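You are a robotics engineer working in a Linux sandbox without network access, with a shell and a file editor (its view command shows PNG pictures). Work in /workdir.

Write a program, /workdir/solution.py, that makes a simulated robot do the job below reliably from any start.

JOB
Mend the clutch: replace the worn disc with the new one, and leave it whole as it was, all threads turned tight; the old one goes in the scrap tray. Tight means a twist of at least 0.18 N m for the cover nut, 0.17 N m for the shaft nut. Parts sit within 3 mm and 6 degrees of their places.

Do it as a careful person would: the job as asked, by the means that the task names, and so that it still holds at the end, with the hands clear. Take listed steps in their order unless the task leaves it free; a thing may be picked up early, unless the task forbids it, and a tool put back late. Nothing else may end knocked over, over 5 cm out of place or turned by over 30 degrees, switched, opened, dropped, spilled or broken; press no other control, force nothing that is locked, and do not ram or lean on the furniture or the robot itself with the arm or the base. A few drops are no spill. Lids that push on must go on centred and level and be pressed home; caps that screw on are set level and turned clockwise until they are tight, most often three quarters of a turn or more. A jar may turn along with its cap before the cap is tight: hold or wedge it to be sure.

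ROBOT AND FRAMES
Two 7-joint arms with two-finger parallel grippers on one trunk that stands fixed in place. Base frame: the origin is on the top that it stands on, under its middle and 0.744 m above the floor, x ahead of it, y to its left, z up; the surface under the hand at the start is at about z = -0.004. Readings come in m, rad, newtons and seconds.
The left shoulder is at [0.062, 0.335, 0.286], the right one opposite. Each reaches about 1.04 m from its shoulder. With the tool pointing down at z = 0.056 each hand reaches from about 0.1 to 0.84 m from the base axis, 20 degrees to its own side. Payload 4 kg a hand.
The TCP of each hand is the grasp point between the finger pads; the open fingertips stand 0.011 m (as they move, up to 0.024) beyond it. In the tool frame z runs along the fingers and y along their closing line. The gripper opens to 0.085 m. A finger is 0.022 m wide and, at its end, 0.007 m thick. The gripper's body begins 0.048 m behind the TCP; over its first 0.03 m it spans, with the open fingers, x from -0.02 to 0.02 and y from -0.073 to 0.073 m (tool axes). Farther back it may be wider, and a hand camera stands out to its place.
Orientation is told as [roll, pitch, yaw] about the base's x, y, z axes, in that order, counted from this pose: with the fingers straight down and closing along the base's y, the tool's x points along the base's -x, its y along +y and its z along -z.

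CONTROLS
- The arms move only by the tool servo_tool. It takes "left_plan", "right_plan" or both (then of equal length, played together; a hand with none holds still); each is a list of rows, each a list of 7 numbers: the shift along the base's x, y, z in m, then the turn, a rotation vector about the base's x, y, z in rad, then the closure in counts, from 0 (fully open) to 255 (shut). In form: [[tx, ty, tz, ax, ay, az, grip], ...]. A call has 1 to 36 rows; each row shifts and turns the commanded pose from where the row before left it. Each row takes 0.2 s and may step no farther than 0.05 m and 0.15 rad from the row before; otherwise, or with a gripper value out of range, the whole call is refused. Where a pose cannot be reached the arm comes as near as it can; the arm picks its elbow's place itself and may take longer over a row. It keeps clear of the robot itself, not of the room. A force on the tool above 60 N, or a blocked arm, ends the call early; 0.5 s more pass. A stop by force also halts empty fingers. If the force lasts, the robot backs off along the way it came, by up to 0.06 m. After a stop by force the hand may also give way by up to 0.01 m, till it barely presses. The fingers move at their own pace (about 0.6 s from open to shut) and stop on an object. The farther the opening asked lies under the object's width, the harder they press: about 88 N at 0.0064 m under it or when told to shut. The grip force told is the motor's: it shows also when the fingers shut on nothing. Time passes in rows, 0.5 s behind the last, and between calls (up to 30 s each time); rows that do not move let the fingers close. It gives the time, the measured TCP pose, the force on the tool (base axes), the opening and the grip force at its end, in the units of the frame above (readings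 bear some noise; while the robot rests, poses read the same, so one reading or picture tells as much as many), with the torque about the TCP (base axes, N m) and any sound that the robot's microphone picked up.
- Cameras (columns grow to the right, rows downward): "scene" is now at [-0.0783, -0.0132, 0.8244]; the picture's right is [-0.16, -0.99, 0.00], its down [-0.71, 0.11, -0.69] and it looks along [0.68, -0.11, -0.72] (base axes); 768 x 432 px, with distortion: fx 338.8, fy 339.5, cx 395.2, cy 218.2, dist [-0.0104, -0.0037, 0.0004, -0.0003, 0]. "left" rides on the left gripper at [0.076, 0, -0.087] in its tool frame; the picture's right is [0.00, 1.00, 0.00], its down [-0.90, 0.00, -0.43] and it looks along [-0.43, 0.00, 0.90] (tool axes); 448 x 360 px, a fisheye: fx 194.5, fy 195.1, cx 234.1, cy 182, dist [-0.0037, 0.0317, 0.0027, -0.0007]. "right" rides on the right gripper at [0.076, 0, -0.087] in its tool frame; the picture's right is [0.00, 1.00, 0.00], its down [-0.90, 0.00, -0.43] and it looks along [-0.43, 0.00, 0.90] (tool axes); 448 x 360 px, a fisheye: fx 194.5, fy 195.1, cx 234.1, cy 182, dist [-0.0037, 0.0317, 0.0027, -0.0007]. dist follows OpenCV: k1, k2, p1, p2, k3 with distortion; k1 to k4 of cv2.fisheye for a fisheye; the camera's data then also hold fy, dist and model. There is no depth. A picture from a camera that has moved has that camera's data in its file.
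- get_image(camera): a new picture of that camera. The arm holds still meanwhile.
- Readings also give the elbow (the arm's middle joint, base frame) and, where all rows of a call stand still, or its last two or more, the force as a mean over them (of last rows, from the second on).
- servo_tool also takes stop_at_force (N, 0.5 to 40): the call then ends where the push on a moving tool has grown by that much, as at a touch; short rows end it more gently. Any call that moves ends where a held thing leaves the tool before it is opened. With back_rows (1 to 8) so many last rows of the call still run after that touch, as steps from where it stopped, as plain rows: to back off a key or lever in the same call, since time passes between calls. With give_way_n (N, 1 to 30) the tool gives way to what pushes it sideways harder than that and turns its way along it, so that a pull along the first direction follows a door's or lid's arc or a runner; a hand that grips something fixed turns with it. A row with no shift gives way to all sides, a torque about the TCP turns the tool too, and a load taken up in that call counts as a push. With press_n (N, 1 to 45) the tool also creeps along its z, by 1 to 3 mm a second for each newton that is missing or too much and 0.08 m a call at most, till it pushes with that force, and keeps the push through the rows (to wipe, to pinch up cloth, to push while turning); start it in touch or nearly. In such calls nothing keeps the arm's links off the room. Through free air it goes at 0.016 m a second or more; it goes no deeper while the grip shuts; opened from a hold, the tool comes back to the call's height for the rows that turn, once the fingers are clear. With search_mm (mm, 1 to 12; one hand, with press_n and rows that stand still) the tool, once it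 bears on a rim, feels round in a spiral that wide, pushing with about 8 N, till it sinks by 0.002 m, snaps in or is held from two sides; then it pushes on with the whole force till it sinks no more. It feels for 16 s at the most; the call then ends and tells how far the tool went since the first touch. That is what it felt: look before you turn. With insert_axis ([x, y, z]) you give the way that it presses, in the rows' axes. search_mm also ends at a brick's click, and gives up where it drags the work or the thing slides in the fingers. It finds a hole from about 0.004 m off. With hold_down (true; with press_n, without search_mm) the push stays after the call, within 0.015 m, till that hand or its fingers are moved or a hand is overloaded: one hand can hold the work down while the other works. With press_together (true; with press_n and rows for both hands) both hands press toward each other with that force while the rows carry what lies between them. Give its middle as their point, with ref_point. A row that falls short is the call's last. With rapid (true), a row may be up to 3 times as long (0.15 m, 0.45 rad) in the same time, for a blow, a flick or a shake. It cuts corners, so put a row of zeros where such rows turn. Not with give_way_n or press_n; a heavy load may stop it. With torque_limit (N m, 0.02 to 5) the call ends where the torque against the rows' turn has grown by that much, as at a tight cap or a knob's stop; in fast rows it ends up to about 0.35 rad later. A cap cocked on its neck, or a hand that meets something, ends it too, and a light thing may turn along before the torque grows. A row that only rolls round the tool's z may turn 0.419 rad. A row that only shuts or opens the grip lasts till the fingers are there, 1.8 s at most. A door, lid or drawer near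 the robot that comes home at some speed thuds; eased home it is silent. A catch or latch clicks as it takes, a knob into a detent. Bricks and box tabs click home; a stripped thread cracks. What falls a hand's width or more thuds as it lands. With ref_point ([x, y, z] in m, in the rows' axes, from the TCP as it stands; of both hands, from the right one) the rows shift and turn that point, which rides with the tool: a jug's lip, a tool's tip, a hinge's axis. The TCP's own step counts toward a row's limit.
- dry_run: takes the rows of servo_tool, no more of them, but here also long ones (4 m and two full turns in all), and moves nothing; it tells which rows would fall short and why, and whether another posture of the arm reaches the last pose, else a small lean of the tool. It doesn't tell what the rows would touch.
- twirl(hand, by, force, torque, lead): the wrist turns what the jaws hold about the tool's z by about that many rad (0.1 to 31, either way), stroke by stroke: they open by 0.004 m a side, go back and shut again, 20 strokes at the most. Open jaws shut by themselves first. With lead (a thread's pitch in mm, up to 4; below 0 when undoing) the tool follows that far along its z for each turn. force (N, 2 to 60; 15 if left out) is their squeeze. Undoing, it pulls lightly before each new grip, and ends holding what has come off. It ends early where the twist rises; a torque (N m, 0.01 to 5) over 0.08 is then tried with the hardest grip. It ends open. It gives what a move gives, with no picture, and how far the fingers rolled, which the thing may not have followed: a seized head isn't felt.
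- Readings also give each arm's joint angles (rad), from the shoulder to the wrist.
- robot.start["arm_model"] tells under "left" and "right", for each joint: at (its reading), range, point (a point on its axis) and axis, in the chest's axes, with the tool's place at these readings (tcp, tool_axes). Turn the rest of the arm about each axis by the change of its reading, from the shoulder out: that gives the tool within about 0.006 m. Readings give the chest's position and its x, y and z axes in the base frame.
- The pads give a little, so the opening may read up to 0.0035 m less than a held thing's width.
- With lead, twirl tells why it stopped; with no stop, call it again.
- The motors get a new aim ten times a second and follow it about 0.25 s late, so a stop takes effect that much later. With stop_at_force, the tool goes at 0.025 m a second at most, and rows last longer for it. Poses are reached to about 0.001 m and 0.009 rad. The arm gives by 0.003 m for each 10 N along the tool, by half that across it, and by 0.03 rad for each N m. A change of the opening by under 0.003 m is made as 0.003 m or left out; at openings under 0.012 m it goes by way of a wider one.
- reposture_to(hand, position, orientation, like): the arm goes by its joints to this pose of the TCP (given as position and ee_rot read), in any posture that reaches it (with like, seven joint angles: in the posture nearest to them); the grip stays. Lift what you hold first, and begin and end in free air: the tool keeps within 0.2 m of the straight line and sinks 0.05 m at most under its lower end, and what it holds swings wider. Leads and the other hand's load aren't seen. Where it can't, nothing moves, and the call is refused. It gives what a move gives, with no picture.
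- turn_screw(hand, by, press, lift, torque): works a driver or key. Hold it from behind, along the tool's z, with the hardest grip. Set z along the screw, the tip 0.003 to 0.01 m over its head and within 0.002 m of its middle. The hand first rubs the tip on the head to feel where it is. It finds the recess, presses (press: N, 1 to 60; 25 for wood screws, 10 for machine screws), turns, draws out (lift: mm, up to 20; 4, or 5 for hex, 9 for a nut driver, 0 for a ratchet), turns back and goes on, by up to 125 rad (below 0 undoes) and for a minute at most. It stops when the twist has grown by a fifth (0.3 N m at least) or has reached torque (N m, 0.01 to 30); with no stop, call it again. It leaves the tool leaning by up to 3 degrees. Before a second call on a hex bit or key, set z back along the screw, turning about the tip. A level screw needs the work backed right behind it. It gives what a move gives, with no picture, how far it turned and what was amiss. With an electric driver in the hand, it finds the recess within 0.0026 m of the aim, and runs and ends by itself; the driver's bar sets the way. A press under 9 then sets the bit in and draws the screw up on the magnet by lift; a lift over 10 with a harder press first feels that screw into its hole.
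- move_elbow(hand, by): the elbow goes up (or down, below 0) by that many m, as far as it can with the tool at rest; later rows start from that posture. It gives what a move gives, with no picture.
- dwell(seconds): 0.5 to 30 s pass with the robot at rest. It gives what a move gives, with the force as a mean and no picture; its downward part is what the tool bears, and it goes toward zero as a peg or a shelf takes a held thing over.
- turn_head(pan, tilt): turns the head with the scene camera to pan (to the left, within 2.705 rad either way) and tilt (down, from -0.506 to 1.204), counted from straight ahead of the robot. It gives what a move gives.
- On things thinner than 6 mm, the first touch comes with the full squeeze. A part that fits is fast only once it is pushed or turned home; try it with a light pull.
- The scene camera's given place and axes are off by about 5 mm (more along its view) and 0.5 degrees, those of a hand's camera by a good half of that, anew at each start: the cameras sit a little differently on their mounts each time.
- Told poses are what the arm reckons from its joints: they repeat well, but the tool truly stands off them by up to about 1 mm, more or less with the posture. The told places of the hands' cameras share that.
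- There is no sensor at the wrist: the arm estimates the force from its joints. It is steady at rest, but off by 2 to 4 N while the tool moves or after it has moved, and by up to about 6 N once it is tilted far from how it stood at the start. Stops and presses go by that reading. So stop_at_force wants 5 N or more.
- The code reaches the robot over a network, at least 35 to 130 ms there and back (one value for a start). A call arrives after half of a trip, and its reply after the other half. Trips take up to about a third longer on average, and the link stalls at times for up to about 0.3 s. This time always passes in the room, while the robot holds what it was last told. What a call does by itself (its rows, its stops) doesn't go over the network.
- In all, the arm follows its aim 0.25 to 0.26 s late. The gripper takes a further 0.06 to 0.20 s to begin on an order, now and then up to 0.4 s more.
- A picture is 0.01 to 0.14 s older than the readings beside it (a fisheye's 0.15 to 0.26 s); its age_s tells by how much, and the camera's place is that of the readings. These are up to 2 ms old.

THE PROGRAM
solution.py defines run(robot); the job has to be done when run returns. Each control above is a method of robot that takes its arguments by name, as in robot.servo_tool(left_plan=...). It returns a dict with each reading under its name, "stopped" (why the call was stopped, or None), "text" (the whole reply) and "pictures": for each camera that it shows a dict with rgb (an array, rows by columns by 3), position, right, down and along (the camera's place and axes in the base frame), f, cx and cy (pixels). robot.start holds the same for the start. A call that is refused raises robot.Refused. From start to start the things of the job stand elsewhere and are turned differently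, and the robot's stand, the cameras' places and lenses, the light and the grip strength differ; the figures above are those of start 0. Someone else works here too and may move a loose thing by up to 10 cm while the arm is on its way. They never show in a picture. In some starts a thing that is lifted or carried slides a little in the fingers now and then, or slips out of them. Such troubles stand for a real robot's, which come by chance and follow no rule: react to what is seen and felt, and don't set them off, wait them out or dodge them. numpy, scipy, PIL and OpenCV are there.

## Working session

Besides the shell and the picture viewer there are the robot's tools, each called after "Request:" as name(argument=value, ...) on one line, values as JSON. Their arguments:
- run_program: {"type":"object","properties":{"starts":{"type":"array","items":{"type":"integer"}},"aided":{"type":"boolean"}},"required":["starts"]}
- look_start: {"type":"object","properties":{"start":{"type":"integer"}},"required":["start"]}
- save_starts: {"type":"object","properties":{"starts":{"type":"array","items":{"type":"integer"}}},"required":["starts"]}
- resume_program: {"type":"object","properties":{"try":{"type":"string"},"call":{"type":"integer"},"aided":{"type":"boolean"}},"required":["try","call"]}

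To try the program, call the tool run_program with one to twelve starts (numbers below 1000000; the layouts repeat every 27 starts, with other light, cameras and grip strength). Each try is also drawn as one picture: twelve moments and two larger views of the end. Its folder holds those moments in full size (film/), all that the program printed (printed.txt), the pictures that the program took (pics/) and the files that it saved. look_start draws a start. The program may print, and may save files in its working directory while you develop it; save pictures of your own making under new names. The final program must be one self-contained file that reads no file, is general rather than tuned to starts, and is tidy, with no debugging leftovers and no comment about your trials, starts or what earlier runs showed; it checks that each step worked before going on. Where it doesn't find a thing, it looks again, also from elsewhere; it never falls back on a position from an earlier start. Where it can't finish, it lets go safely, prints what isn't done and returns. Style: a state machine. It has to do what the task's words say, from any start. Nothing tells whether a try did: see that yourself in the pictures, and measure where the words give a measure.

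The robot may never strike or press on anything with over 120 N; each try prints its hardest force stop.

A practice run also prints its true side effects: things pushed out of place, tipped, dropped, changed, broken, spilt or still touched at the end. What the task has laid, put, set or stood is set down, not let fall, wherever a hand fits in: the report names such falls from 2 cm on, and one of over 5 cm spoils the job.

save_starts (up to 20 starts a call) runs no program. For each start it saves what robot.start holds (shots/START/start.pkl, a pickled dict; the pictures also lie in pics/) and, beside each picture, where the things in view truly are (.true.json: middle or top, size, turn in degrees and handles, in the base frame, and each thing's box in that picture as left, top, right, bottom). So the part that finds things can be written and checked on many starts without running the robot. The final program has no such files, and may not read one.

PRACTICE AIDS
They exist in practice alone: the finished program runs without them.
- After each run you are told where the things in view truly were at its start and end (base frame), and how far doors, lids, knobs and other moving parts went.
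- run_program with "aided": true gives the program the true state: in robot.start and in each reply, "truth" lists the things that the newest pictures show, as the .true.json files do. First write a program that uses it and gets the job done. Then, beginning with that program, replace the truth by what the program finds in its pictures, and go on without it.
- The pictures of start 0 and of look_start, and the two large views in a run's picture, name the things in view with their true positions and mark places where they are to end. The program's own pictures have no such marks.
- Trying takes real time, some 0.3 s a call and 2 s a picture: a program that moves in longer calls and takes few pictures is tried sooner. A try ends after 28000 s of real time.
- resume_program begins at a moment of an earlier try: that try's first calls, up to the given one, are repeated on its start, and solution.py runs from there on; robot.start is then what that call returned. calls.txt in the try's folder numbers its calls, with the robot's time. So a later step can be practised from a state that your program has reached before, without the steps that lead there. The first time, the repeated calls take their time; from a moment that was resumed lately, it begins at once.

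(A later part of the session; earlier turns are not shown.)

```bash
cd /workdir && cat src/c_room.py src/d_arm.py
```

```text
# ---------------------------------------------------------------------------------- the bench

class Room:
    """What stands on the bench: all space through which no camera has seen the bench's green."""

    CELL = 0.01

    def __init__(self):
        self.floor = level_grid([0.5, 0.0, 0.0], 0.65, 0.95, self.CELL)
        self.heights = np.arange(0.0, CLUTTER_TOP + 0.001, self.CELL)
        self.solid = np.ones((len(self.heights),) + self.floor.shape[:2], bool)
        self.taped = np.zeros(self.floor.shape[:2], np.float32)
        self.known = np.zeros(self.floor.shape[:2], bool)
        self.distance = self.bare = None

    def carve(self, view):
        margin = cv2.distanceTransform((view.masks["bench"] > 0).astype(np.uint8), cv2.DIST_L2, 3)
        for layer, height in zip(self.solid, self.heights):
            points = self.floor + height * UP
            pixel = np.linalg.norm(points - view.origin, axis=-1) / view.lens["f"]
            layer &= (view.sample(margin, points) - 1) * pixel < 0.004
        self.taped += view.sample(view.masks["amber"], self.floor)
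        self.distance = None

    def explain(self, place, radius):
        """Takes a thing out of the map that is kept track of by itself."""
        self.known |= apart(self.floor, place) < radius
        self.distance = None

    def update(self):
        green = ndimage.binary_opening(~self.solid[0], iterations=2)
        bench = np.zeros(green.shape, np.uint8)
        cv2.fillConvexPoly(bench, cv2.convexHull(cv2.findNonZero(green.astype(np.uint8))), 1)
        bench = ndimage.binary_erosion(bench, iterations=2)
        flat = ndimage.binary_dilation(self.taped > 1.5, iterations=2) & ~self.solid[2:5].all(0)
        footed = ndimage.binary_dilation(self.solid[:5].all(0) & bench & ~self.known, iterations=2)
        self.top = (self.solid * self.heights[:, None, None]).max(0) * (footed & ~self.known)
        layers = np.arange(0.0, CLUTTER_TOP + 0.15, self.CELL)[:, None, None]
        self.distance = ndimage.distance_transform_edt((layers > self.top) | (self.top == 0)) * self.CELL
        self.bare = ndimage.distance_transform_edt((flat | ~self.solid[0]) & bench) * self.CELL

    def cells(self, points):
        return np.moveaxis((points - self.floor[0, 0]) / self.CELL, -1, 0)

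    def gap(self, points):
        """The distance from each point to the nearest thing in the map."""
        if self.distance is None:
            self.update()
        x, y, z = self.cells(points)
        return ndimage.map_coordinates(self.distance, [z, x, y], order=1, mode="nearest")

    def clearance(self, arm, poses, columns, load=None):
        """The least gap between the arm at each pose and the map or the columns (x, y, radius, top).

        It is -1 where a pose is out of reach. The load is given by its radius and its depth under the TCP.
        """
        centres, radii, reached = arm.balls(poses)
        if load:
            rim = np.vstack([share * load[0] * unit(np.arange(10) * np.pi / 5) for share in (0.4, 1)])
            centres = np.concatenate([centres, poses[..., None, :3] + rim - load[1] * UP], -2)
            radii = np.concatenate([radii, np.zeros(len(rim))])
        gap = self.gap(centres)
        for x, y, radius, top in columns:
            beside, above = apart(centres, (x, y)) - radius, centres[..., 2] - top
            gap = np.minimum(gap, np.where(np.minimum(beside, above) > 0, np.hypot(beside, above),
                                           np.maximum(beside, above)))
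        return np.where(reached, (gap - radii).min(-1), -1.0)

    def free_radius(self, points):
        """How far the bench is bare around each point."""
        if self.distance is None:
            self.update()
        return ndimage.map_coordinates(self.bare, self.cells(points)[:2], order=1)


# ---------------------------------------------------------------------------------- the arms
# A pose is [x, y, z, heading, tilt, roll] of the TCP: the fingers lean by tilt toward heading,
# and with no roll the hand's camera is on that side. More roll is counter-clockwise from above.

DOWN = np.diag([-1.0, 1.0, -1.0])
HAND_BALLS = np.array([(0, 0, -0.31, 0.048), (0, 0, -0.26, 0.042), (0, 0, -0.21, 0.04),
                       (0, 0, -0.16, 0.042), (0, 0, -0.11, 0.04), (0.076, 0, -0.087, 0.026),
                       (0, 0.045, -0.06, 0.028), (0, -0.045, -0.06, 0.028),
                       (0, 0.025, 0.0, 0.022), (0, -0.025, 0.0, 0.022)])


def tool_axes(poses):
    angles = np.stack([np.pi + poses[..., 5], -poses[..., 4], poses[..., 3]], -1)
    turns = Rotation.from_euler("zyz", angles.reshape(-1, 3)).as_matrix()
    return (turns @ DOWN).reshape(poses.shape[:-1] + (3, 3))


def finger_line(poses):
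    return unit(poses[..., 3]) * np.sin(poses[..., 4:5]) - UP * np.cos(poses[..., 4:5])


def changed(pose, rise=0.0, roll=0.0):
    return pose + np.array([0, 0, rise, 0, 0, roll])


def rolled(pose, roll):
    return changed(pose, roll=roll - pose[5])


class Slipped(Trouble):
    """What the hand held has left it."""


class Arm:
    """One arm: its geometry, and its moves with checks on how they went."""

    def __init__(self, robot, side):
        self.robot, self.side, self.shoulder = robot, side, SHOULDERS[side]
        self.reply = robot.start
        self.aim, self.aim_axes = self.tcp, self.axes       # what the robot was last told
        self.pose = None
        self.opening = FULL_OPEN
        self.load = None                                    # width of what the fingers hold
        self.camera_error = np.zeros(6)                     # shift and turn, in the tool's axes

    def reading(self, name):
        return np.array(self.reply[f"{self.side}_{name}"], float)

    @property
    def tcp(self):
        return self.reading("position")

    @property
    def axes(self):
        return Rotation.from_euler("xyz", self.reading("ee_rot")).as_matrix() @ DOWN

    def azimuth(self, points):
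        line = np.asarray(points)[..., :3] - self.shoulder
        return np.arctan2(line[..., 1], line[..., 0])

    def facing(self, tcp, tilt=0.0):
        return np.array([*tcp, self.azimuth(tcp), tilt, 0.0])

    def viewpoint(self, place):
        """A pose above all clutter from which the hand's camera sees a place."""
        distance = max(apart(place, self.shoulder), 0.3)
        tcp = self.shoulder * [1, 1, 0] + distance * unit(self.azimuth(place)) + 0.36 * UP
        return self.drawn_in(self.facing(tcp, np.clip(distance - 0.15, 0.0, 0.6)))

    # Geometry, with the elbow up.

    def balls(self, poses):
        """Balls that enclose arm and hand (centres, radii), and whether each pose can be reached."""
        axes = tool_axes(poses)
        wrist = poses[..., :3] - WRIST_TO_TCP * axes[..., 2]
        span = np.linalg.norm(wrist - self.shoulder, axis=-1, keepdims=True)
        along = (wrist - self.shoulder) / span
        across = UP - along * along[..., 2:]
        across /= np.linalg.norm(across, axis=-1, keepdims=True)
        foot = (UPPER_ARM ** 2 - FOREARM ** 2 + span ** 2) / (2 * span)
        elbow = self.shoulder + foot * along + np.sqrt(np.maximum(UPPER_ARM ** 2 - foot ** 2, 0)) * across
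        straight = ((wrist - elbow) * axes[..., 2]).sum(-1) > FOREARM * np.cos(WRIST_BEND)
        reached = (span[..., 0] > REACH[0]) & (span[..., 0] < REACH[1] + 1e-4) & straight
        links = [self.shoulder + t * (elbow - self.shoulder) for t in (0.55, 0.7, 0.85, 1.0)]
        links += [elbow + t * (wrist - elbow) for t in np.arange(1, 8) / 8]
        hand = poses[..., None, :3] + HAND_BALLS[:, :3] @ np.swapaxes(axes, -1, -2)
        radii = np.concatenate([[0.048] * 4, np.linspace(0.047, 0.04, 7), HAND_BALLS[:, 3]])
        return np.concatenate([np.stack(links, -2), hand], -2), radii, reached

    def to_polar(self, pose):
        """The pose with x and y replaced by the wrist's distance and azimuth from the shoulder."""
        wrist = pose[..., :3] - WRIST_TO_TCP * finger_line(pose)
        return np.concatenate([np.stack([apart(wrist, self.shoulder), self.azimuth(wrist)], -1), pose[..., 2:]], -1)

    def from_polar(self, polar):
        """The reverse of to_polar, with the hand drawn in where it would be out of reach."""
        hand = WRIST_TO_TCP * finger_line(polar)
        rise = polar[..., 2] - hand[..., 2] - self.shoulder[2]
        lean = np.arctan2((hand * unit(polar[..., 1])).sum(-1), -hand[..., 2])
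        slope = WRIST_BEND - 0.02 - np.pi / 2 + lean            # the forearm's steepest
        bent = FOREARM * np.cos(slope) + np.sqrt(np.maximum(UPPER_ARM ** 2 - (rise - FOREARM * np.sin(slope)) ** 2, 0))
        stretched = np.sqrt(np.maximum(REACH[1] ** 2 - rise ** 2, 0))
        radius = np.minimum(polar[..., 0], np.where(rise > REACH[1] * np.sin(slope), np.minimum(bent, stretched), stretched))
        tcp = self.shoulder + radius[..., None] * unit(polar[..., 1]) + hand
        return np.concatenate([tcp[..., :2], polar[..., 2:]], -1)

    def drawn_in(self, pose):
        return self.from_polar(self.to_polar(pose))

    def legs(self, goal, height):
        """The way to goal by rising to height, swinging across and sinking: up to three runs of poses."""
        start, end = self.to_polar(self.pose), self.to_polar(goal)
        corners = [start, changed(start, height - start[2]), changed(end, height - end[2]), end]
        legs = []
        for a, b in zip(corners, corners[1:]):
            for count in range(1, 200):
                leg = self.from_polar(np.linspace(a, b, count + 1))
                shift, turn = self.steps(leg[:, :3], tool_axes(leg))
                if (np.linalg.norm(shift, axis=1).max() < 0.04 and np.linalg.norm(turn, axis=1).max() < 0.13
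                        and abs(a - b)[3:].max() < 0.3 * count):
                    break
            if abs(a - b).max() > 1e-4:
                legs.append(leg[1:])
        return legs

    @staticmethod
    def steps(places, axes):
        turns = axes[1:] @ np.swapaxes(axes[:-1], 1, 2)
        return np.diff(places, axis=0), Rotation.from_matrix(turns).as_rotvec()

    # Moves.

    def send(self, shifts, turns, **options):
        """Plays rows. Returns whether they were cut short."""
        closure = float(np.clip(255 * (1 - self.opening / FULL_OPEN), 0, 255))
        for first in range(0, len(shifts), 36):
            rows = np.hstack([shifts, turns])[first:first + 36]
            plan = [[*map(float, row), closure] for row in rows]
            self.reply = self.robot.servo_tool(**{f"{self.side}_plan": plan}, **options)
            self.aim = self.aim + rows[:, :3].sum(0)
            for row in rows:
                self.aim_axes = Rotation.from_rotvec(row[3:]).as_matrix() @ self.aim_axes
            short = bool(self.reply["stopped"]) or np.linalg.norm(self.aim - self.tcp) > 0.008
            if self.load and not self.holds(self.load):
                self.load = None
                self.take_stock()
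                raise Slipped("it slipped out of the fingers")
            if short or "press_n" in options:
                self.take_stock("stop_at_force" in options)
                return short
        return False

    def take_stock(self, height_only=False):
        """After a stop the robot's aim is where the tool has got to."""
        if height_only:
            self.aim[2] = self.pose[2] = self.tcp[2]
            return
        self.aim, self.aim_axes = self.tcp, self.axes
        if self.pose is not None:
            unrolled = tool_axes(changed(self.pose, roll=-self.pose[5])).T @ self.axes
            self.pose = np.array([*self.tcp, *self.pose[3:5], np.arctan2(-unrolled[1, 0], unrolled[0, 0])])

    def follow(self, poses):
        """Goes through poses in free air. The robot's aim drifts, so our note of it is drawn toward the tool."""
        self.pose = poses[-1].copy()
        steps = self.steps(np.vstack([self.aim, poses[:, :3]]), np.vstack([[self.aim_axes], tool_axes(poses)]))
        if self.send(*steps):
            raise Trouble(f"the {self.side} arm could not go on")
        shift, turn = self.steps(np.array([self.aim, self.tcp]), np.array([self.aim_axes, self.axes]))
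        self.aim = self.aim + shift[0] * [0.25, 0.25, 0.5]
        self.aim_axes = Rotation.from_rotvec(0.25 * turn[0]).as_matrix() @ self.aim_axes

    def line(self, pose, step=0.035):
        count = max(np.linalg.norm(pose[:3] - self.pose[:3]) / step, abs(pose - self.pose)[3:].sum() / 0.12)
        self.follow(np.linspace(self.pose, pose, int(count) + 2)[1:])

    def nudge(self, rise):
        """Pulls or pushes lightly, as the arm gives."""
        self.pose = changed(self.pose, rise)
        self.send([rise * UP], np.zeros((1, 3)))

    def creep(self, height, force=7.0):
        """Goes gently straight up or down to height. Returns whether it met something."""
        rise = height - self.pose[2]
        count = min(int(abs(rise) / 0.005) + 1, 36)
        self.pose = changed(self.pose, rise)
        return self.send(np.tile(UP * rise / count, (count, 1)), np.zeros((count, 3)), stop_at_force=force)

    def feel_for_hole(self):
        self.wait(rows=2, press_n=8, search_mm=4, insert_axis=[0, 0, -1])

    def roll(self, angle, rise=0.0, step=0.41):
        """Rolls an upright hand about its own axis."""
        count = int(abs(angle) / step) + 1
        axis = np.tile(-self.aim_axes[:, 2] / count, (count, 1))
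        self.pose = changed(self.pose, rise, angle)
        if self.send(axis * rise, axis * angle):
            raise Trouble(f"the {self.side} hand could not turn")

    def wait(self, rows=1, **options):
        return self.send(np.zeros((rows, 3)), np.zeros((rows, 3)), **options)

    def open(self, opening):
        self.load, self.opening = None, min(opening, FULL_OPEN)
        self.wait()

    def grip(self, width, squeeze):
        """Shuts on a thing of that width. The more squeeze, the harder."""
        self.opening = width - squeeze
        for _ in range(2):
            self.wait()
            if self.holds(width):
                return
        raise Trouble("the fingers did not find it")

    def holds(self, width):
        return self.reading("finger_force") > 5 and -0.0042 < self.reading("opening") - width < 0.004

    def unfold(self, pose):
        """From wherever the arm starts, up and into the elbow-up posture at pose."""
        rise = max(0.42 - self.tcp[2], 0.0)
        count = int(rise / 0.04) + 1
        self.send(np.tile(UP * rise / count, (count, 1)), np.zeros((count, 3)))
        x, y, z = pose[:3] - WRIST_TO_TCP * finger_line(pose) - self.shoulder
        span = np.linalg.norm([x, y, z])
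        elbow = np.arccos((span ** 2 - UPPER_ARM ** 2 - FOREARM ** 2) / (2 * UPPER_ARM * FOREARM))
        lift = np.arccos(z / span) - np.arctan2(FOREARM * np.sin(elbow), UPPER_ARM + FOREARM * np.cos(elbow))
        swing = np.arctan2(y, x) * (1 if self.side == "right" else -1)
        joints = [swing, lift, 0, elbow, 0, np.pi - pose[4] - lift - elbow, 0]
        self.reply = self.robot.reposture_to(
            hand=self.side, position=pose[:3].tolist(), like=[float(q) for q in joints],
            orientation=Rotation.from_matrix(tool_axes(pose) @ DOWN).as_euler("xyz").tolist())
        self.pose = pose.copy()
        self.take_stock()

    def look(self):
        """A picture from the hand's camera, placed with what is known of the camera's error."""
        self.wait()
        view = View(self.robot.get_image(camera=self.side)["pictures"][self.side])
        view.mount(self.axes, self.camera_error)
        view.hide_fingers(self.tcp, self.reading("opening"))
        return view
```

```bash
cd /workdir && cat src/e_parts.py
```

```text
# ---------------------------------------------------------------------------------- the parts

@dataclass(eq=False)
class Part:
    """A round part. Heights count from its foot, and a place is the middle of its foot."""

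    name: str
    colour: str
    seat: float                 # height of its foot above the bench when it is fitted
    height: float
    width: float                # of its top, where the fingers take it
    bore: float                 # radius
    floor: float                # the fingers stay above this height
    skirt: float = 0.0          # radius of a wider lower part
    ears: float = 0.0           # how far ears stand out from its axis
    slack: float = 0.006        # it is in place when it has sunk to within this of its seat
    tilt: float = 0.0           # of the tool, to take it off or to fit it
    pitch: float = 0.0
    state: str = "fitted"       # or loose, held, lost, scrapped
    home: np.ndarray = None
    place: np.ndarray = None
    spot: np.ndarray = None     # room on the bench that is kept for it

    def scaled(self, size):
        lengths = ("seat", "height", "width", "bore", "floor", "skirt", "ears", "slack")
        return replace(self, **{name: size * getattr(self, name) for name in lengths})

    @property
    def radius(self):
        return max(self.width / 2, self.skirt)

    @property
    def extent(self):
        return max(self.radius, self.ears)

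    @property
    def circles(self):
        """The round edges that show from above, as (radius, height)."""
        return [(self.width / 2, self.height), (self.bore, self.height)] + [(self.skirt, SKIRT)] * bool(self.skirt)

    @property
    def rings(self):
        """The pattern that it makes when it stands on the bench."""
        inner, height = (self.skirt / 2, SKIRT) if self.skirt else (self.bore + 0.001, 0.7 * self.height)
        return [(self.colour, 0.5, inner, 0.9 * self.radius, height), ("bench", -1.0, 0.0, 0.8 * self.radius, height),
                ("bench", 0.7, self.radius + 0.007, self.radius + 0.016, height)]

    def grasp(self, places, headings, tilt):
        """The poses in which the fingers hold it at places."""
        poses = np.zeros(np.shape(headings) + (6,))
        poses[..., 3], poses[..., 4] = headings, tilt
        tips = places + UP * (self.floor + FINGER_WIDTH / 2 * abs(np.sin(tilt))) + 0.003 * np.sign(tilt) * unit(headings)
        poses[..., :3] = tips - finger_tip(self.width) * finger_line(poses)
        return poses


SKIRT = 0.006                   # thickness of the discs' flanges and of the cover's edge
COVER_NUT = Part("cover nut", "grey", 0.0545, 0.021, 0.026, 0.003, 0.0115, slack=0.0085, pitch=0.001)
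NEW_DISC = Part("new disc", "amber", 0.036, 0.022, 0.028, 0.008, 0.008, skirt=0.047, tilt=LEAN, state="loose")
STACK = [Part("shaft nut", "red", 0.128, 0.016, 0.032, 0.0043, 0.004, slack=0.0108, pitch=0.00125),
         Part("pulley", "grey", 0.110, 0.018, 0.058, 0.008, 0.004),
         Part("spacer", "amber", 0.098, 0.012, 0.028, 0.008, 0.002),
         COVER_NUT, COVER_NUT,
         Part("cover", "grey", 0.048, 0.050, 0.0436, 0.008, 0.040, skirt=0.062, ears=0.091, slack=0.003),
         Part("spring", "blue", 0.058, 0.018, 0.026, 0.009, 0.002, tilt=LEAN),
         replace(NEW_DISC, name="worn disc", colour="grey", state="fitted")]
```

```bash
cd /workdir && sed -n 1,345p src/f_job.py
```

```text
# ---------------------------------------------------------------------------------- the job

TOUR = [(0.42, 0.42), (0.70, 0.45), (0.72, 0.12), (0.48, 0.10), (0.27, 0.13)]      # of the left hand
SECOND_TOUR = [(0.22, 0.62), (0.55, 0.68), (0.85, 0.30), (0.85, 0.0), (0.60, 0.25), (0.30, 0.33)]
SWINGS = np.radians([0, 15, -15, 30, -30, 50, -50, 75, -75, 100, -100, 125, -125])
TILTS = [-0.5, -0.35, 0.0, 0.2, 0.3, 0.38, LEAN, 0.54, 0.61, 0.68, 0.75, 0.85]
HOVER = 0.055
RELAY, TOO_COSTLY = 0.008, 0.4  # planning costs; a pose that only just keeps clear costs GOOD_CLEARANCE
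FIRM, HARD = 0.005, 0.007       # how far under a part's width the fingers are told to shut


class Job:
    """The state machine: each state is a method that returns the next one."""

    def __init__(self, robot):
        self.robot = robot
        self.room = Room()
        self.arms = [Arm(robot, side) for side in SHOULDERS]
        self.grasps = [(arm, tilt) for arm in self.arms for tilt in TILTS]
        self.green = {}                     # the bench's tone in each camera
        self.views = []
        self.worker = self.arm = None       # the arm that works at the clutch; the one now in use
        self.axis = self.tray = None        # places on the bench
        self.tray_side, self.size = None, 1.0
        self.new_disc = NEW_DISC.scaled(0.96)
        self.parts, self.agenda = [], []    # the agenda lists (part, the state it is to get into)
        self.part = self.grasp = None       # the part at hand; (arm, tilt) with which it is held
        self.offset = self.marked = None    # where its foot is, and appeared at first, in the tool's axes
        self.failures = 0

    def run(self):
        state = self.survey
        while state:
            try:
                state = state()
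            except (Trouble, self.robot.Refused) as trouble:
                state = self.after(state, trouble)

    def after(self, state, trouble):
        """The state that follows a step that did not work."""
        print(f"{state.__name__}{' ' + self.part.name if self.part else ''}: {trouble}")
        self.failures += 1
        if isinstance(trouble, Slipped):
            self.part.state, self.part.place = "lost", self.on_bench(self.arm.tcp)
        if state == self.give_up:
            return None
        return self.recover if self.failures <= 8 else self.give_up

    # ---- States: looking at the work.

    def survey(self):
        """Looks over the bench, maps it, and finds the clutch, the new disc and the tray."""
        for arm in self.arms:
            arm.open(FULL_OPEN)
            arm.unfold(self.rest_pose(arm))
        views = {"scene": []}
        for tilt in (0.75, 1.15):
            self.robot.turn_head(pan=0.0, tilt=tilt)
            views["scene"].append(View(self.robot.get_image(camera="scene")["pictures"]["scene"]))
        for tour in (TOUR, SECOND_TOUR):
            for arm in self.arms:
                views.setdefault(arm.side, []).extend(self.tour(arm, tour))
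            for camera, taken in views.items():
                self.green[camera] = bench_tone(taken)
                for view in taken:
                    view.name_colours(self.green[camera])
            self.views = sum(views.values(), [])
            found = [match_rings(self.views, rings, np.array([0.5, 0, 0]), 0.6, 0.85, 0.005)
                     for rings in (CLUTCH_RINGS, self.new_disc.rings, TRAY_RINGS)]
            if min(score for _, score in found) > 0.75:
                break
        else:
            raise Trouble("the clutch, the new disc and the tray are not all to be seen")
        self.axis, self.new_disc.place, self.tray = (place for place, _ in found)
        for view in self.views:
            self.room.carve(view)
        for place, radius in ((self.axis, 0.11), (self.new_disc.place, 0.065), (self.tray, 0.11)):
            self.room.explain(place, radius)
        above = min(self.views, key=lambda view: apart(view.origin, self.tray) + (view.lens["model"] != "fisheye"))
        self.tray_side = fit_tray(above, self.tray, np.arange(0.116, 0.17, 0.004))[1] or 0.14
        self.worker = min(self.arms, key=lambda arm: apart(arm.shoulder, self.axis))
        return self.measure

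    def measure(self):
        """Finds the three nuts from close by, the camera's error with them, and the heights by touch."""
        arm = self.use(self.worker)
        arm.open(FULL_OPEN)
        above = arm.facing(self.axis + 0.205 * UP)
        aside = np.append(0.07 * unit(above[3] + np.pi / 2), np.zeros(3))
        leaning = self.best_pose(STACK[-1], (arm, LEAN), self.axis + 0.17 * UP)[0]
        views = []
        for pose in (leaning, above + aside, above - aside, changed(above, roll=2.1), changed(above, roll=-2.1)):
            self.travel(arm, arm.drawn_in(pose))
            views.append(self.look(arm))
            self.room.carve(views[-1])
        guess = match_rings(views[:1], CLUTCH_RINGS[:2], self.axis, 0.06, 0.06, 0.001)[0] + 0.136 * UP
        tops = adjust(views, [guess], [SHAFT_NUT_FACE], 0.014)[0]
        tops = [tops[0], *find_studs(views, tops[0])]
        for reach in (0.005, 0.002):
            tops, error, misfit = adjust(views, tops, [SHAFT_NUT_FACE] + [COVER_NUT_FACE] * 2, reach)
        self.size = apart(tops[1], tops[2]) / (2 * STUD_RADIUS)
        if misfit > 0.5 or abs(self.size - 1) > 0.15 or apart(tops[1:].mean(0), tops[0]) > 0.003:
            raise Trouble("what is seen there does not fit the clutch")
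        arm.camera_error = error
        self.axis = tops[0] - NUT_TOP * self.size * UP
        self.lay_out(tops[1:])
        other = self.other(arm)
        if self.work_cost(other) < self.work_cost(arm) - 0.5:
            self.worker = other
            return self.measure

        nut = self.parts[0]
        arm.open(nut.width + 0.012)
        self.travel(arm, self.over_clutch(nut.grasp(nut.home, above[3], 0.0), nut))
        touched = arm.creep(nut.home[2] + finger_tip(arm.opening) - 0.008)
        bench = arm.tcp[2] - finger_tip(arm.reading("opening")) - PULLEY_TOP * self.size
        if not touched or abs(bench - self.axis[2]) > 0.007:
            raise Trouble("the pulley is not felt where it is seen")
        arm.line(changed(arm.pose, 0.004))
        self.axis[2] = self.tray[2] = self.new_disc.place[2] = bench
        self.lay_out(tops[1:])
        for part in sorted(self.parts[:-2], key=lambda part: -part.extent):
            part.spot = self.parking_spot(part, (arm, part.tilt))
        worn, *rest = self.parts[-2::-1]
        self.agenda = [(part, "loose") for part in rest[::-1]] + [(worn, "scrapped")]
        self.agenda += [(part, "fitted") for part in [self.new_disc] + rest]
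        return self.choose

    def lay_out(self, studs):
        """Makes the list of parts, at the measured size and places."""
        self.new_disc = replace(NEW_DISC.scaled(self.size), place=self.new_disc.place)
        self.parts = [part.scaled(self.size) for part in STACK] + [self.new_disc]
        for part in self.parts:
            part.home = self.axis + part.seat * UP
        for nut, stud in zip(self.cover_nuts, studs):
            nut.home[:2] = stud[:2]
        for part in self.parts[:-1]:
            part.place = part.home.copy()

    def work_cost(self, arm):
        return sum(self.best_pose(part, (arm, part.tilt), part.home)[1] for part in self.parts)

    # ---- States: the work itself.

    def choose(self):
        """Takes the next thing on the agenda."""
        while self.agenda and self.agenda[0][0].state == self.agenda[0][1]:
            self.agenda.pop(0)
            self.failures = 0
        if not self.agenda:
            return self.finish
        self.part = self.agenda[0][0]
        return {"fitted": self.take_off, "loose": self.pick_up, "held": self.deliver, "lost": self.search,
                "started": self.tighten}[self.part.state]

    def take_off(self):
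        """Takes a part off the clutch and lifts it clear."""
        part, arm = self.part, self.use(self.worker)
        pose = self.pose_at_clutch(part, part.place)
        self.reach_in(part, pose)
        if part.pitch:
            pose = self.centre_on(part, pose)
            for other in [part] if part in self.cover_nuts else set(self.parts) - set(self.cover_nuts):
                other.home[:2] = other.place[:2] if other is part else part.place[:2]
                if other.state == "fitted":
                    other.place[:2] = part.place[:2]
            self.unscrew(part, pose)
        else:
            arm.grip(part.width, HARD)
        self.take_hold(part, arm, part.tilt)
        if arm.creep(self.clear_height(part, arm.pose), force=25):
            raise Trouble("it sticks")
        return self.choose

    def pick_up(self):
        """Looks at a loose part, takes it and lifts it."""
        part = self.part
        arm, tilt = grasp = self.route(part, self.grasp_costs(part, part.place))[0]
        self.use(arm).open(FULL_OPEN)
        self.travel(arm, arm.drawn_in(changed(self.best_pose(part, grasp, part.place)[0], HOVER)))
        view, expected = self.look(arm), part.place
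        part.place = self.find(part, [view], (0.015, 0.13))
        if apart(part.place, expected) > 0.015:
            return self.choose
        pose = self.best_pose(part, grasp, part.place, as_now=True)[0]
        if part.ears:
            pose[5] = self.roll_along(find_ears(view, part.place, part), pose)
        arm.open(part.width + 0.02)
        arm.line(changed(pose, part.height - part.floor + 0.004))
        if arm.creep(pose[2]):
            raise Trouble("the fingers met something on the way down")
        if tilt == 0:
            self.centre_on(part, pose)
        else:
            arm.grip(part.width, HARD)
        self.take_hold(part, arm, tilt)
        arm.line(changed(arm.pose, 0.02), step=0.015)
        return self.deliver

    def deliver(self):
        """Decides where the held part goes: to its goal, or first onto the bench."""
        wanted = self.agenda[0][1]
        spot = self.part.spot if wanted == "loose" else self.route(self.part, self.only(self.grasp))[1]
        if spot is not None:
            self.part.spot = spot
            return self.park
        return self.scrap if wanted == "scrapped" else self.fit

    def park(self):
        """Stands the held part on its spot on the bench."""
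        part = self.part
        pose = self.best_pose(part, self.grasp, part.spot)[0]
        self.travel(self.arm, self.arm.drawn_in(changed(pose, HOVER)))
        self.set_down(pose)
        part.state = "loose"
        return self.choose

    def scrap(self):
        """Lays the worn disc in the middle of the tray, and sees that it is there."""
        part, arm = self.part, self.arm
        pose = self.best_pose(part, self.grasp, self.tray)[0]
        self.travel(arm, arm.drawn_in(changed(pose, HOVER)))
        expected, middle = self.tray, fit_tray(self.look(arm), self.tray, [self.tray_side])[0]
        self.tray = self.look_for(TRAY_RINGS, expected) if middle is None else middle
        if apart(self.tray, expected) > 0.015:
            return self.deliver
        self.set_down(self.best_pose(part, self.grasp, self.tray, as_now=True)[0])
        part.state = "scrapped"
        return self.choose

    def fit(self):
        """Lowers the held part onto its shaft or stud."""
        part, arm = self.part, self.arm
        pose = self.pose_at_clutch(part, part.home)
        self.travel(arm, self.over_clutch(pose, part))
        view = self.look(arm)
        if np.linalg.norm(self.seen_in_hand(view) - self.marked) > 0.0025:
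            print(f"the {part.name} has slid in the fingers: taking it anew")
            return self.retake
        if part.ears:
            turn = self.stud_angle - find_ear_holes(view, arm.tcp + arm.axes @ self.offset, self.stud_angle, self.size)
            pose[5] += turn
        pose[:3] = part.home - tool_axes(pose) @ self.offset
        entry = changed(pose, self.clear_height(part, pose) - pose[2] - 0.006)
        arm.line(entry)
        self.sink_into_place(part, pose)
        if part.pitch:
            self.find_thread(part, pose)
            part.state = "started"
            return self.tighten
        arm.open(part.width + 0.012)
        part.state, part.place = "fitted", part.home.copy()
        self.withdraw()
        return self.choose

    def retake(self):
        """Puts the held part down again, to get a new hold on it."""
        self.part.spot = self.parking_spot(self.part, self.grasp)
        return self.park

    def tighten(self):
        """Runs a nut down stroke by stroke, until its twist is felt in three short strokes in a row."""
        nut, arm = self.part, self.use(self.worker)
        pose = self.pose_at_clutch(nut, nut.home + 0.0015 * UP)
        if apart(arm.pose, pose) > 0.005 or arm.pose[2] > pose[2] + 0.015:
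            self.reach_in(nut, pose)
        low, high = self.roll_range(pose)
        for _ in range(int(60 / (high - low)) + 1):
            if self.stroke(nut, rolled(pose, high), high - low, FIRM) > SEATED:
                break
        twists, squeeze = [], FIRM
        while len(twists) < 3 or np.mean(twists[-3:]) < TIGHT:
            if len(twists) > 9:
                if np.mean(twists[-6:]) < TIGHT_ENOUGH:
                    raise Trouble("it does not get tight")
                break
            start = arm.pose[5] if arm.pose[5] - 0.8 > low else min(low + 3.3, high)
            twists.append(self.stroke(nut, rolled(pose, start), 0.8, squeeze))
            squeeze = HARD if twists[-1] < TIGHT else squeeze
        arm.roll(pose[5] - arm.pose[5])
        nut.state, nut.place = "fitted", nut.home.copy()
        self.withdraw()
        return self.choose

    def search(self):
        """Looks for a part that has slipped away or is not where it was."""
        self.part.place = self.look_for(self.part.rings, self.part.place)
        self.part.state = "loose"
        return self.choose

    def recover(self):
        """Gets the hand out of the way after a step that did not work."""
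        if not self.agenda:
            return self.measure if self.worker else self.survey
        if not self.arm.load and self.part.state != "held":
            self.arm.open(self.part.width + 0.012)
        self.withdraw()
        return self.retake if self.arm.load else self.choose

    def finish(self):
        for arm in self.arms:
            self.rest(arm)
        print("The new disc is in, the nuts are tight and the worn disc lies in the scrap tray.")

    def give_up(self):
        """Lets go safely, and tells what is left undone."""
        left = [f"{part.name} is not {state}" for part, state in self.agenda] or ["nothing was taken apart"]
        print("Not done:", "; ".join(left))
        if self.arm and self.arm.pose is not None:
            if self.arm.load:
                self.arm.creep(self.axis[2])
            self.arm.open(self.arm.reading("opening") + 0.012)
            self.withdraw()
            self.rest(self.arm)

    # ---- Steps at the clutch.

    @property
    def cover_nuts(self):
        return [part for part in self.parts if part.name == COVER_NUT.name]

    @property
    def stud_angle(self):
        x, y, _ = self.cover_nuts[1].home - self.cover_nuts[0].home
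        return np.arctan2(y, x)

    @staticmethod
    def roll_along(angle, pose):
        """The roll at which the fingers close along a level direction."""
        return (angle - pose[3] - 0.3) % np.pi - np.pi / 2 + 0.3

    def pose_at_clutch(self, part, place):
        pose = self.best_pose(part, (self.worker, part.tilt), place)[0]
        if part.ears:
            pose[5] = self.roll_along(self.stud_angle, pose)
        return pose

    def clear_height(self, part, pose):
        """The TCP's height at which the held part is just clear of what it goes on."""
        top = part.seat + 0.012 if part in self.cover_nuts else SHAFT_TOP * self.size
        return self.axis[2] + top + 0.01 + part.grasp(np.zeros(3), pose[3], pose[4])[2]

    def over_clutch(self, pose, part):
        """The pose above pose in which hand and part can move across the clutch."""
```

```bash
cd /workdir && sed -n 346,680p src/f_job.py
```

```text
        height = self.axis[2] + NUT_TOP * self.size + 0.012 + part.grasp(np.zeros(3), pose[3], pose[4])[2]
        return self.worker.drawn_in(changed(pose, height - pose[2]))

    def reach_in(self, part, pose):
        """Brings the open fingers around a part on the clutch."""
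        arm = self.worker
        arm.open(part.width + (0.01 if part.pitch else 0.014))
        if apart(arm.pose, pose) > 0.002 or abs(arm.pose[2] - pose[2]) > 0.01:
            self.travel(arm, self.over_clutch(pose, part))
            arm.line(changed(pose, part.height - part.floor + 0.005))
        if arm.creep(pose[2]):
            raise Trouble("the fingers met something on the way down")

    def withdraw(self):
        """Raises the hand from a part: over the clutch, clear of it."""
        arm = self.arm
        height = arm.pose[2] + 0.03
        if apart(arm.pose, self.axis) < 0.12:
            height = max(self.over_clutch(arm.pose, self.part)[2], arm.pose[2])
        arm.line(arm.drawn_in(changed(arm.pose, min(0.03, height - arm.pose[2]))), step=0.02)
        arm.line(arm.drawn_in(changed(arm.pose, height - arm.pose[2])), step=0.02)

    def roll_range(self, pose):
        """How far the hand can roll both ways at a nut."""
        limits = []
        for end in (-ROLL, ROLL):
            rolls = np.linspace(pose[5], end, 15)
            poses = np.array([rolled(changed(pose, 0.01), roll) for roll in rolls])
            free = np.cumprod(self.room.clearance(self.worker, poses, POSTS) > 0).sum()
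            limits.append(rolls[max(free - 1, 3)])
        return limits

    def comes_free(self):
        """Whether the gripped nut follows a light pull."""
        arm, start = self.worker, self.worker.tcp[2]
        pull = max(start + 0.003 - arm.aim[2], 0.0025)
        arm.nudge(pull)
        if arm.tcp[2] - start > 0.0016:
            return True
        arm.nudge(-pull)
        return False

    def unscrew(self, nut, pose):
        """Turns the gripped nut until it comes free, and ends holding it."""
        arm = self.worker
        low, high = self.roll_range(pose)
        for _ in range(int(70 / (high - low)) + 1):
            turn = high - arm.pose[5]
            rise = nut.pitch * turn / (2 * np.pi)
            arm.roll(turn, rise)
            pose[2] += rise
            nut.place[2] += rise
            before = arm.tcp[2]
            if self.comes_free():
                nut.place[2] += arm.tcp[2] - before
                return
            arm.open(nut.width + 0.009)
            arm.roll(low - high)
            arm.line(rolled(pose, low))
            arm.grip(nut.width, HARD)
        raise Trouble("it does not come off")

    def stroke(self, nut, start, turn, squeeze):
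        """Turns a nut clockwise once, the fingers slipping on it when it is tight. Returns the twist."""
        arm = self.worker
        if arm.opening < nut.width:
            arm.open(nut.width + 0.009)
        if abs(start[5] - arm.pose[5]) > 0.1:
            arm.roll(start[5] - arm.pose[5])
        arm.line(start)
        arm.grip(nut.width, squeeze)
        arm.roll(-turn, -nut.pitch * turn / (2 * np.pi), step=0.41 if turn > 1 else 0.1)
        loaded = arm.reading("torque")[2]
        arm.open(nut.width + 0.009)
        return loaded - arm.reading("torque")[2]

    def sink_into_place(self, part, pose):
        """Lowers the held part to its seat, or a nut to its thread, feeling for the way where it catches."""
        arm = self.worker
        for attempt in range(6):
            arm.creep(pose[2] - 0.006)
            left = arm.pose[2] - pose[2]
            if left < part.slack:
                return
            if part.ears and left < 0.02 and attempt % 2 == 0:
                self.wiggle()
            else:
                arm.feel_for_hole()
        raise Trouble("it does not go into place")

    def wiggle(self):
        """Turns the cover to and fro under a light push, until its ears drop over the studs."""
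        arm = self.worker
        start, middle = arm.tcp[2], arm.pose[5]
        arm.nudge(-0.003)
        for turn in (0.012, -0.012, 0.025, -0.025, 0.04, -0.04, 0.055, -0.055, 0.0):
            arm.roll(middle + turn - arm.pose[5], step=0.008)
            if start - arm.tcp[2] > 0.0015:
                return

    def find_thread(self, nut, pose):
        """Turns a nut that rests on its stud, without letting go, until the thread holds it."""
        arm = self.worker
        low, high = self.roll_range(pose)
        for attempt in range(5):
            arm.nudge(0.001)
            arm.roll(high - arm.pose[5])
            arm.creep(pose[2])
            if attempt % 2:
                arm.feel_for_hole()
            arm.nudge(-0.0015)
            arm.roll(low - arm.pose[5], -nut.pitch * (high - low) / (2 * np.pi))
            if not self.comes_free():
                return
        raise Trouble("the thread does not take")

    # ---- Steps with a part in the fingers.

    def centre_on(self, part, pose):
        """Grips across and then along: this centres a loose part, and tells where a fixed one is."""
        arm, pose = self.arm, pose.copy()
        opening = arm.opening
        for roll in (-np.pi / 2, 0.0):
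            arm.open(opening)
            arm.line(changed(pose, roll=roll))
            arm.grip(part.width, HARD)
            closing = arm.axes[:2, 1]
            pose[:2] += closing * ((arm.tcp - pose[:3])[:2] @ closing)
        part.place[:2] = pose[:2]
        return pose

    def take_hold(self, part, arm, tilt):
        """Notes how the gripped part sits in the fingers."""
        self.grasp, arm.load, part.state = (arm, tilt), part.width, "held"
        self.offset = arm.axes.T @ (part.place - arm.tcp)
        self.marked = self.seen_in_hand(self.look(arm))
        if tilt:
            self.offset = self.marked * [1, 0, 1]

    def seen_in_hand(self, view):
        arm = self.arm
        return arm.axes.T @ (view.fit_circles(arm.tcp + arm.axes @ self.offset, self.part.circles, 0.008) - arm.tcp)

    def set_down(self, pose):
        """Lowers the held part until it stands, lets go and draws back."""
        part, arm = self.part, self.arm
        arm.line(changed(pose, 0.028))
        if not arm.creep(pose[2] - 0.012, force=6):
            raise Trouble("nothing is felt under it")
        part.place = self.on_bench(arm.tcp + arm.axes @ self.offset)
        arm.open(part.width + 0.014)
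        self.withdraw()

    # ---- Looking.

    def look(self, arm):
        view = arm.look()
        view.name_colours(self.green[arm.side])
        return view

    def tour(self, arm, stops):
        """Pictures from above the clutter at stops, which are mirrored for the right arm."""
        views = []
        for x, y in stops:
            self.fly(arm, arm.drawn_in(arm.facing([x, y * np.sign(arm.shoulder[1]), 0.38], 0.55)))
            views.append(arm.look())
        self.fly(arm, self.rest_pose(arm))
        return views

    def find(self, part, views, reaches):
        """The place of a loose part in views, near where it was."""
        for reach in reaches:
            half = reach + part.radius + 0.02
            place, score = match_rings(views, part.rings, part.place, half, half, 0.002, reach)
            if score > 0.68:
                return views[-1].fit_circles(place, part.circles, 0.005)
        part.state = "lost"
        raise Trouble("it is not where it was")

    def look_for(self, rings, around):
        """The place of a pattern near around, looked for from several sides."""
        views = []
        for offset in ((0, 0, 0), (0, 0.15, 0), (0, -0.15, 0), (-0.15, 0, 0), (0.12, 0, 0)):
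            arm = self.arm if self.arm.load else self.use(min(self.arms, key=lambda a: apart(a.shoulder, around)))
            if not arm.load:
                arm.open(FULL_OPEN)
            self.travel(arm, arm.viewpoint(around + offset))
            views.append(self.look(arm))
            place, score = match_rings(views, rings, around, 0.45, 0.45, 0.003)
            if score > 0.75 and len(views) > 1:
                return place
        raise Trouble("it is nowhere to be seen")

    # ---- Planning.

    def on_bench(self, point):
        return np.array([point[0], point[1], self.axis[2]])

    def columns(self, but=None, clutch=True):
        """The tall things that are not in the map."""
        x, y, z = self.axis
        columns = POSTS + [(x, y, 0.03, z + 0.145 * self.size), (x, y, 0.095, z + 0.077 * self.size)] * clutch
        for part in self.parts:
            place = part.place if part.state == "loose" else part.spot
            if part is not but and part.height > 0.03 and place is not None:
                columns.append((*place[:2], part.width / 2, z + part.height))
        return columns

    def best_pose(self, part, grasp, places, as_now=False):
        """For each place, the roomiest pose in which grasp holds the part there, and its cost.

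        With as_now, the hand keeps its heading if it can.
        """
        arm, tilt = grasp
        places = np.asarray(places)
        poses = part.grasp(places[..., None, :], arm.azimuth(places)[..., None] + SWINGS * (tilt != 0), tilt)
        poses[..., 5] = np.clip(SWINGS, -1.3, 2.2) * (tilt == 0)
        trials = [poses] + [arm.drawn_in(changed(poses, rise)) for rise in (HOVER, 0.12, 0.18)]
        trials += [changed(poses, roll=-np.pi / 2)] * (tilt == 0)
        on_bench = bool(np.all(places[..., 2] < self.axis[2] + 0.02))
        room = self.room.clearance(arm, np.stack(trials), self.columns(but=part, clutch=on_bench)).min(0)
        if part.ears and on_bench:
            ear = (part.ears - 0.008) * unit(poses[..., 3] + poses[..., 5] + np.pi / 2)
            free = np.minimum(*(self.room.free_radius(places[..., None, :] + way * ear) for way in (-1, 1)))
            room = np.minimum(room, 2 * free - 0.03)
        cost = np.maximum(GOOD_CLEARANCE - room, 0) ** 2 / GOOD_CLEARANCE + 0.002 * (abs(SWINGS) + abs(tilt - part.tilt))
        if as_now:
            cost = cost + 0.05 * abs(poses - arm.pose)[..., 3:].sum(-1)
        best = cost.argmin(-1)[..., None]
        return np.take_along_axis(poses, best[..., None], -2)[..., 0, :], np.take_along_axis(cost, best, -1)[..., 0]

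    def free_spots(self, part):
        """Places on the bare bench with room for the part and for fingers around it."""
        spots = level_grid(self.axis, 0.6, 0.7, 0.02).reshape(-1, 3)
        spots = spots[self.room.free_radius(spots) > max(part.radius + 0.012, 0.035)]
        others = [(self.axis, 0.098 * self.size), (self.tray, 0.71 * self.tray_side)]
        for other in self.parts:
            place = other.place if other.state == "loose" else other.spot
            if other is not part and place is not None:
                others.append((place, other.extent))
        for place, extent in others:
            spots = spots[apart(spots, place) > extent + part.extent + (0.012 if part.ears else 0.026)]
        return spots

    def spot_costs(self, part, grasp, spots):
        arm, tilt = grasp
        costs = np.full(len(spots), np.inf)
        near = apart(spots, arm.shoulder) < REACH[1] - 0.012 + WRIST_TO_TCP * abs(np.sin(tilt))
        costs[near] = self.best_pose(part, grasp, spots[near])[1] if near.any() else []
        return costs + 0.01 * apart(spots, self.axis)

    def parking_spot(self, part, grasp):
        spots = self.free_spots(part)
        costs = self.spot_costs(part, grasp, spots)
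        if min(costs, default=np.inf) > TOO_COSTLY:
            raise Trouble("there is no room to put it down")
        return spots[costs.argmin()]

    def grasp_costs(self, part, place):
        return np.array([self.best_pose(part, grasp, place)[1] for grasp in self.grasps])

    def only(self, grasp):
        return np.array([0.0 if other == grasp else np.inf for other in self.grasps])

    def route(self, part, starts):
        """How to bring a part to its goal, given the cost of having it in each grasp.

        Returns the grasp, and the spot where it is to be put down for another grasp, if it is.
        """
        scrap = self.agenda[0][1] == "scrapped"
        ends = self.grasp_costs(part, self.tray) if scrap else self.only((self.worker, part.tilt))
        onward, spots = ends, self.free_spots(part)
        if part.tilt and (starts + ends).min() > RELAY and len(spots):
            there = np.array([self.spot_costs(part, grasp, spots) for grasp in self.grasps])
            for _ in range(2):
                by_spot = there + (there + onward[:, None]).min(0) + RELAY
                onward = np.minimum(ends, by_spot.min(1))
        best = (starts + onward).argmin()
        if starts[best] + onward[best] > TOO_COSTLY:
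            raise Trouble("there is no way to bring it there")
        return self.grasps[best], None if onward[best] == ends[best] else spots[by_spot[best].argmin()]

    # ---- Travelling.

    def other(self, arm):
        return self.arms[1 - self.arms.index(arm)]

    def use(self, arm):
        """Makes way for an arm."""
        if self.arm is not arm:
            self.rest(self.other(arm))
        self.arm = arm
        return arm

    @staticmethod
    def rest_pose(arm):
        return arm.facing(arm.shoulder * [1, 1, 0] + 0.42 * unit(1.2 * np.sign(arm.shoulder[1])) + 0.42 * UP, 0.3)

    def rest(self, arm):
        if apart(arm.pose, self.rest_pose(arm)) > 0.02:
            self.travel(arm, self.rest_pose(arm))

    @staticmethod
    def fly(arm, goal):
        """Moves above all clutter."""
        for leg in arm.legs(goal, max(arm.pose[2], goal[2])):
            arm.follow(leg)

    def travel(self, arm, goal):
        """Goes to a pose by the lowest way that keeps clear of things."""
        load = None
        if arm.load:
            load = (self.part.extent, self.part.grasp(np.zeros(3), 0.0, self.grasp[1])[2])
        lowest, columns, ways = max(arm.pose[2], goal[2]), self.columns(but=self.part), []
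        for height in np.arange(lowest, max(lowest, 0.42) + 0.001, 0.025):
            legs = arm.legs(goal, height)
            room = self.room.clearance(arm, np.vstack(legs + [goal[None]]), columns, load)
            ways.append(((np.maximum(GOOD_CLEARANCE - room, 0) ** 2).sum() + 0.004 * height, room.min(), legs))
        _, room, legs = min(ways, key=lambda way: way[0])
        if room < -0.5:
            raise Trouble("there is no way for the arm")
        for leg in legs:
            arm.follow(leg)


def run(robot):
    Job(robot).run()
```

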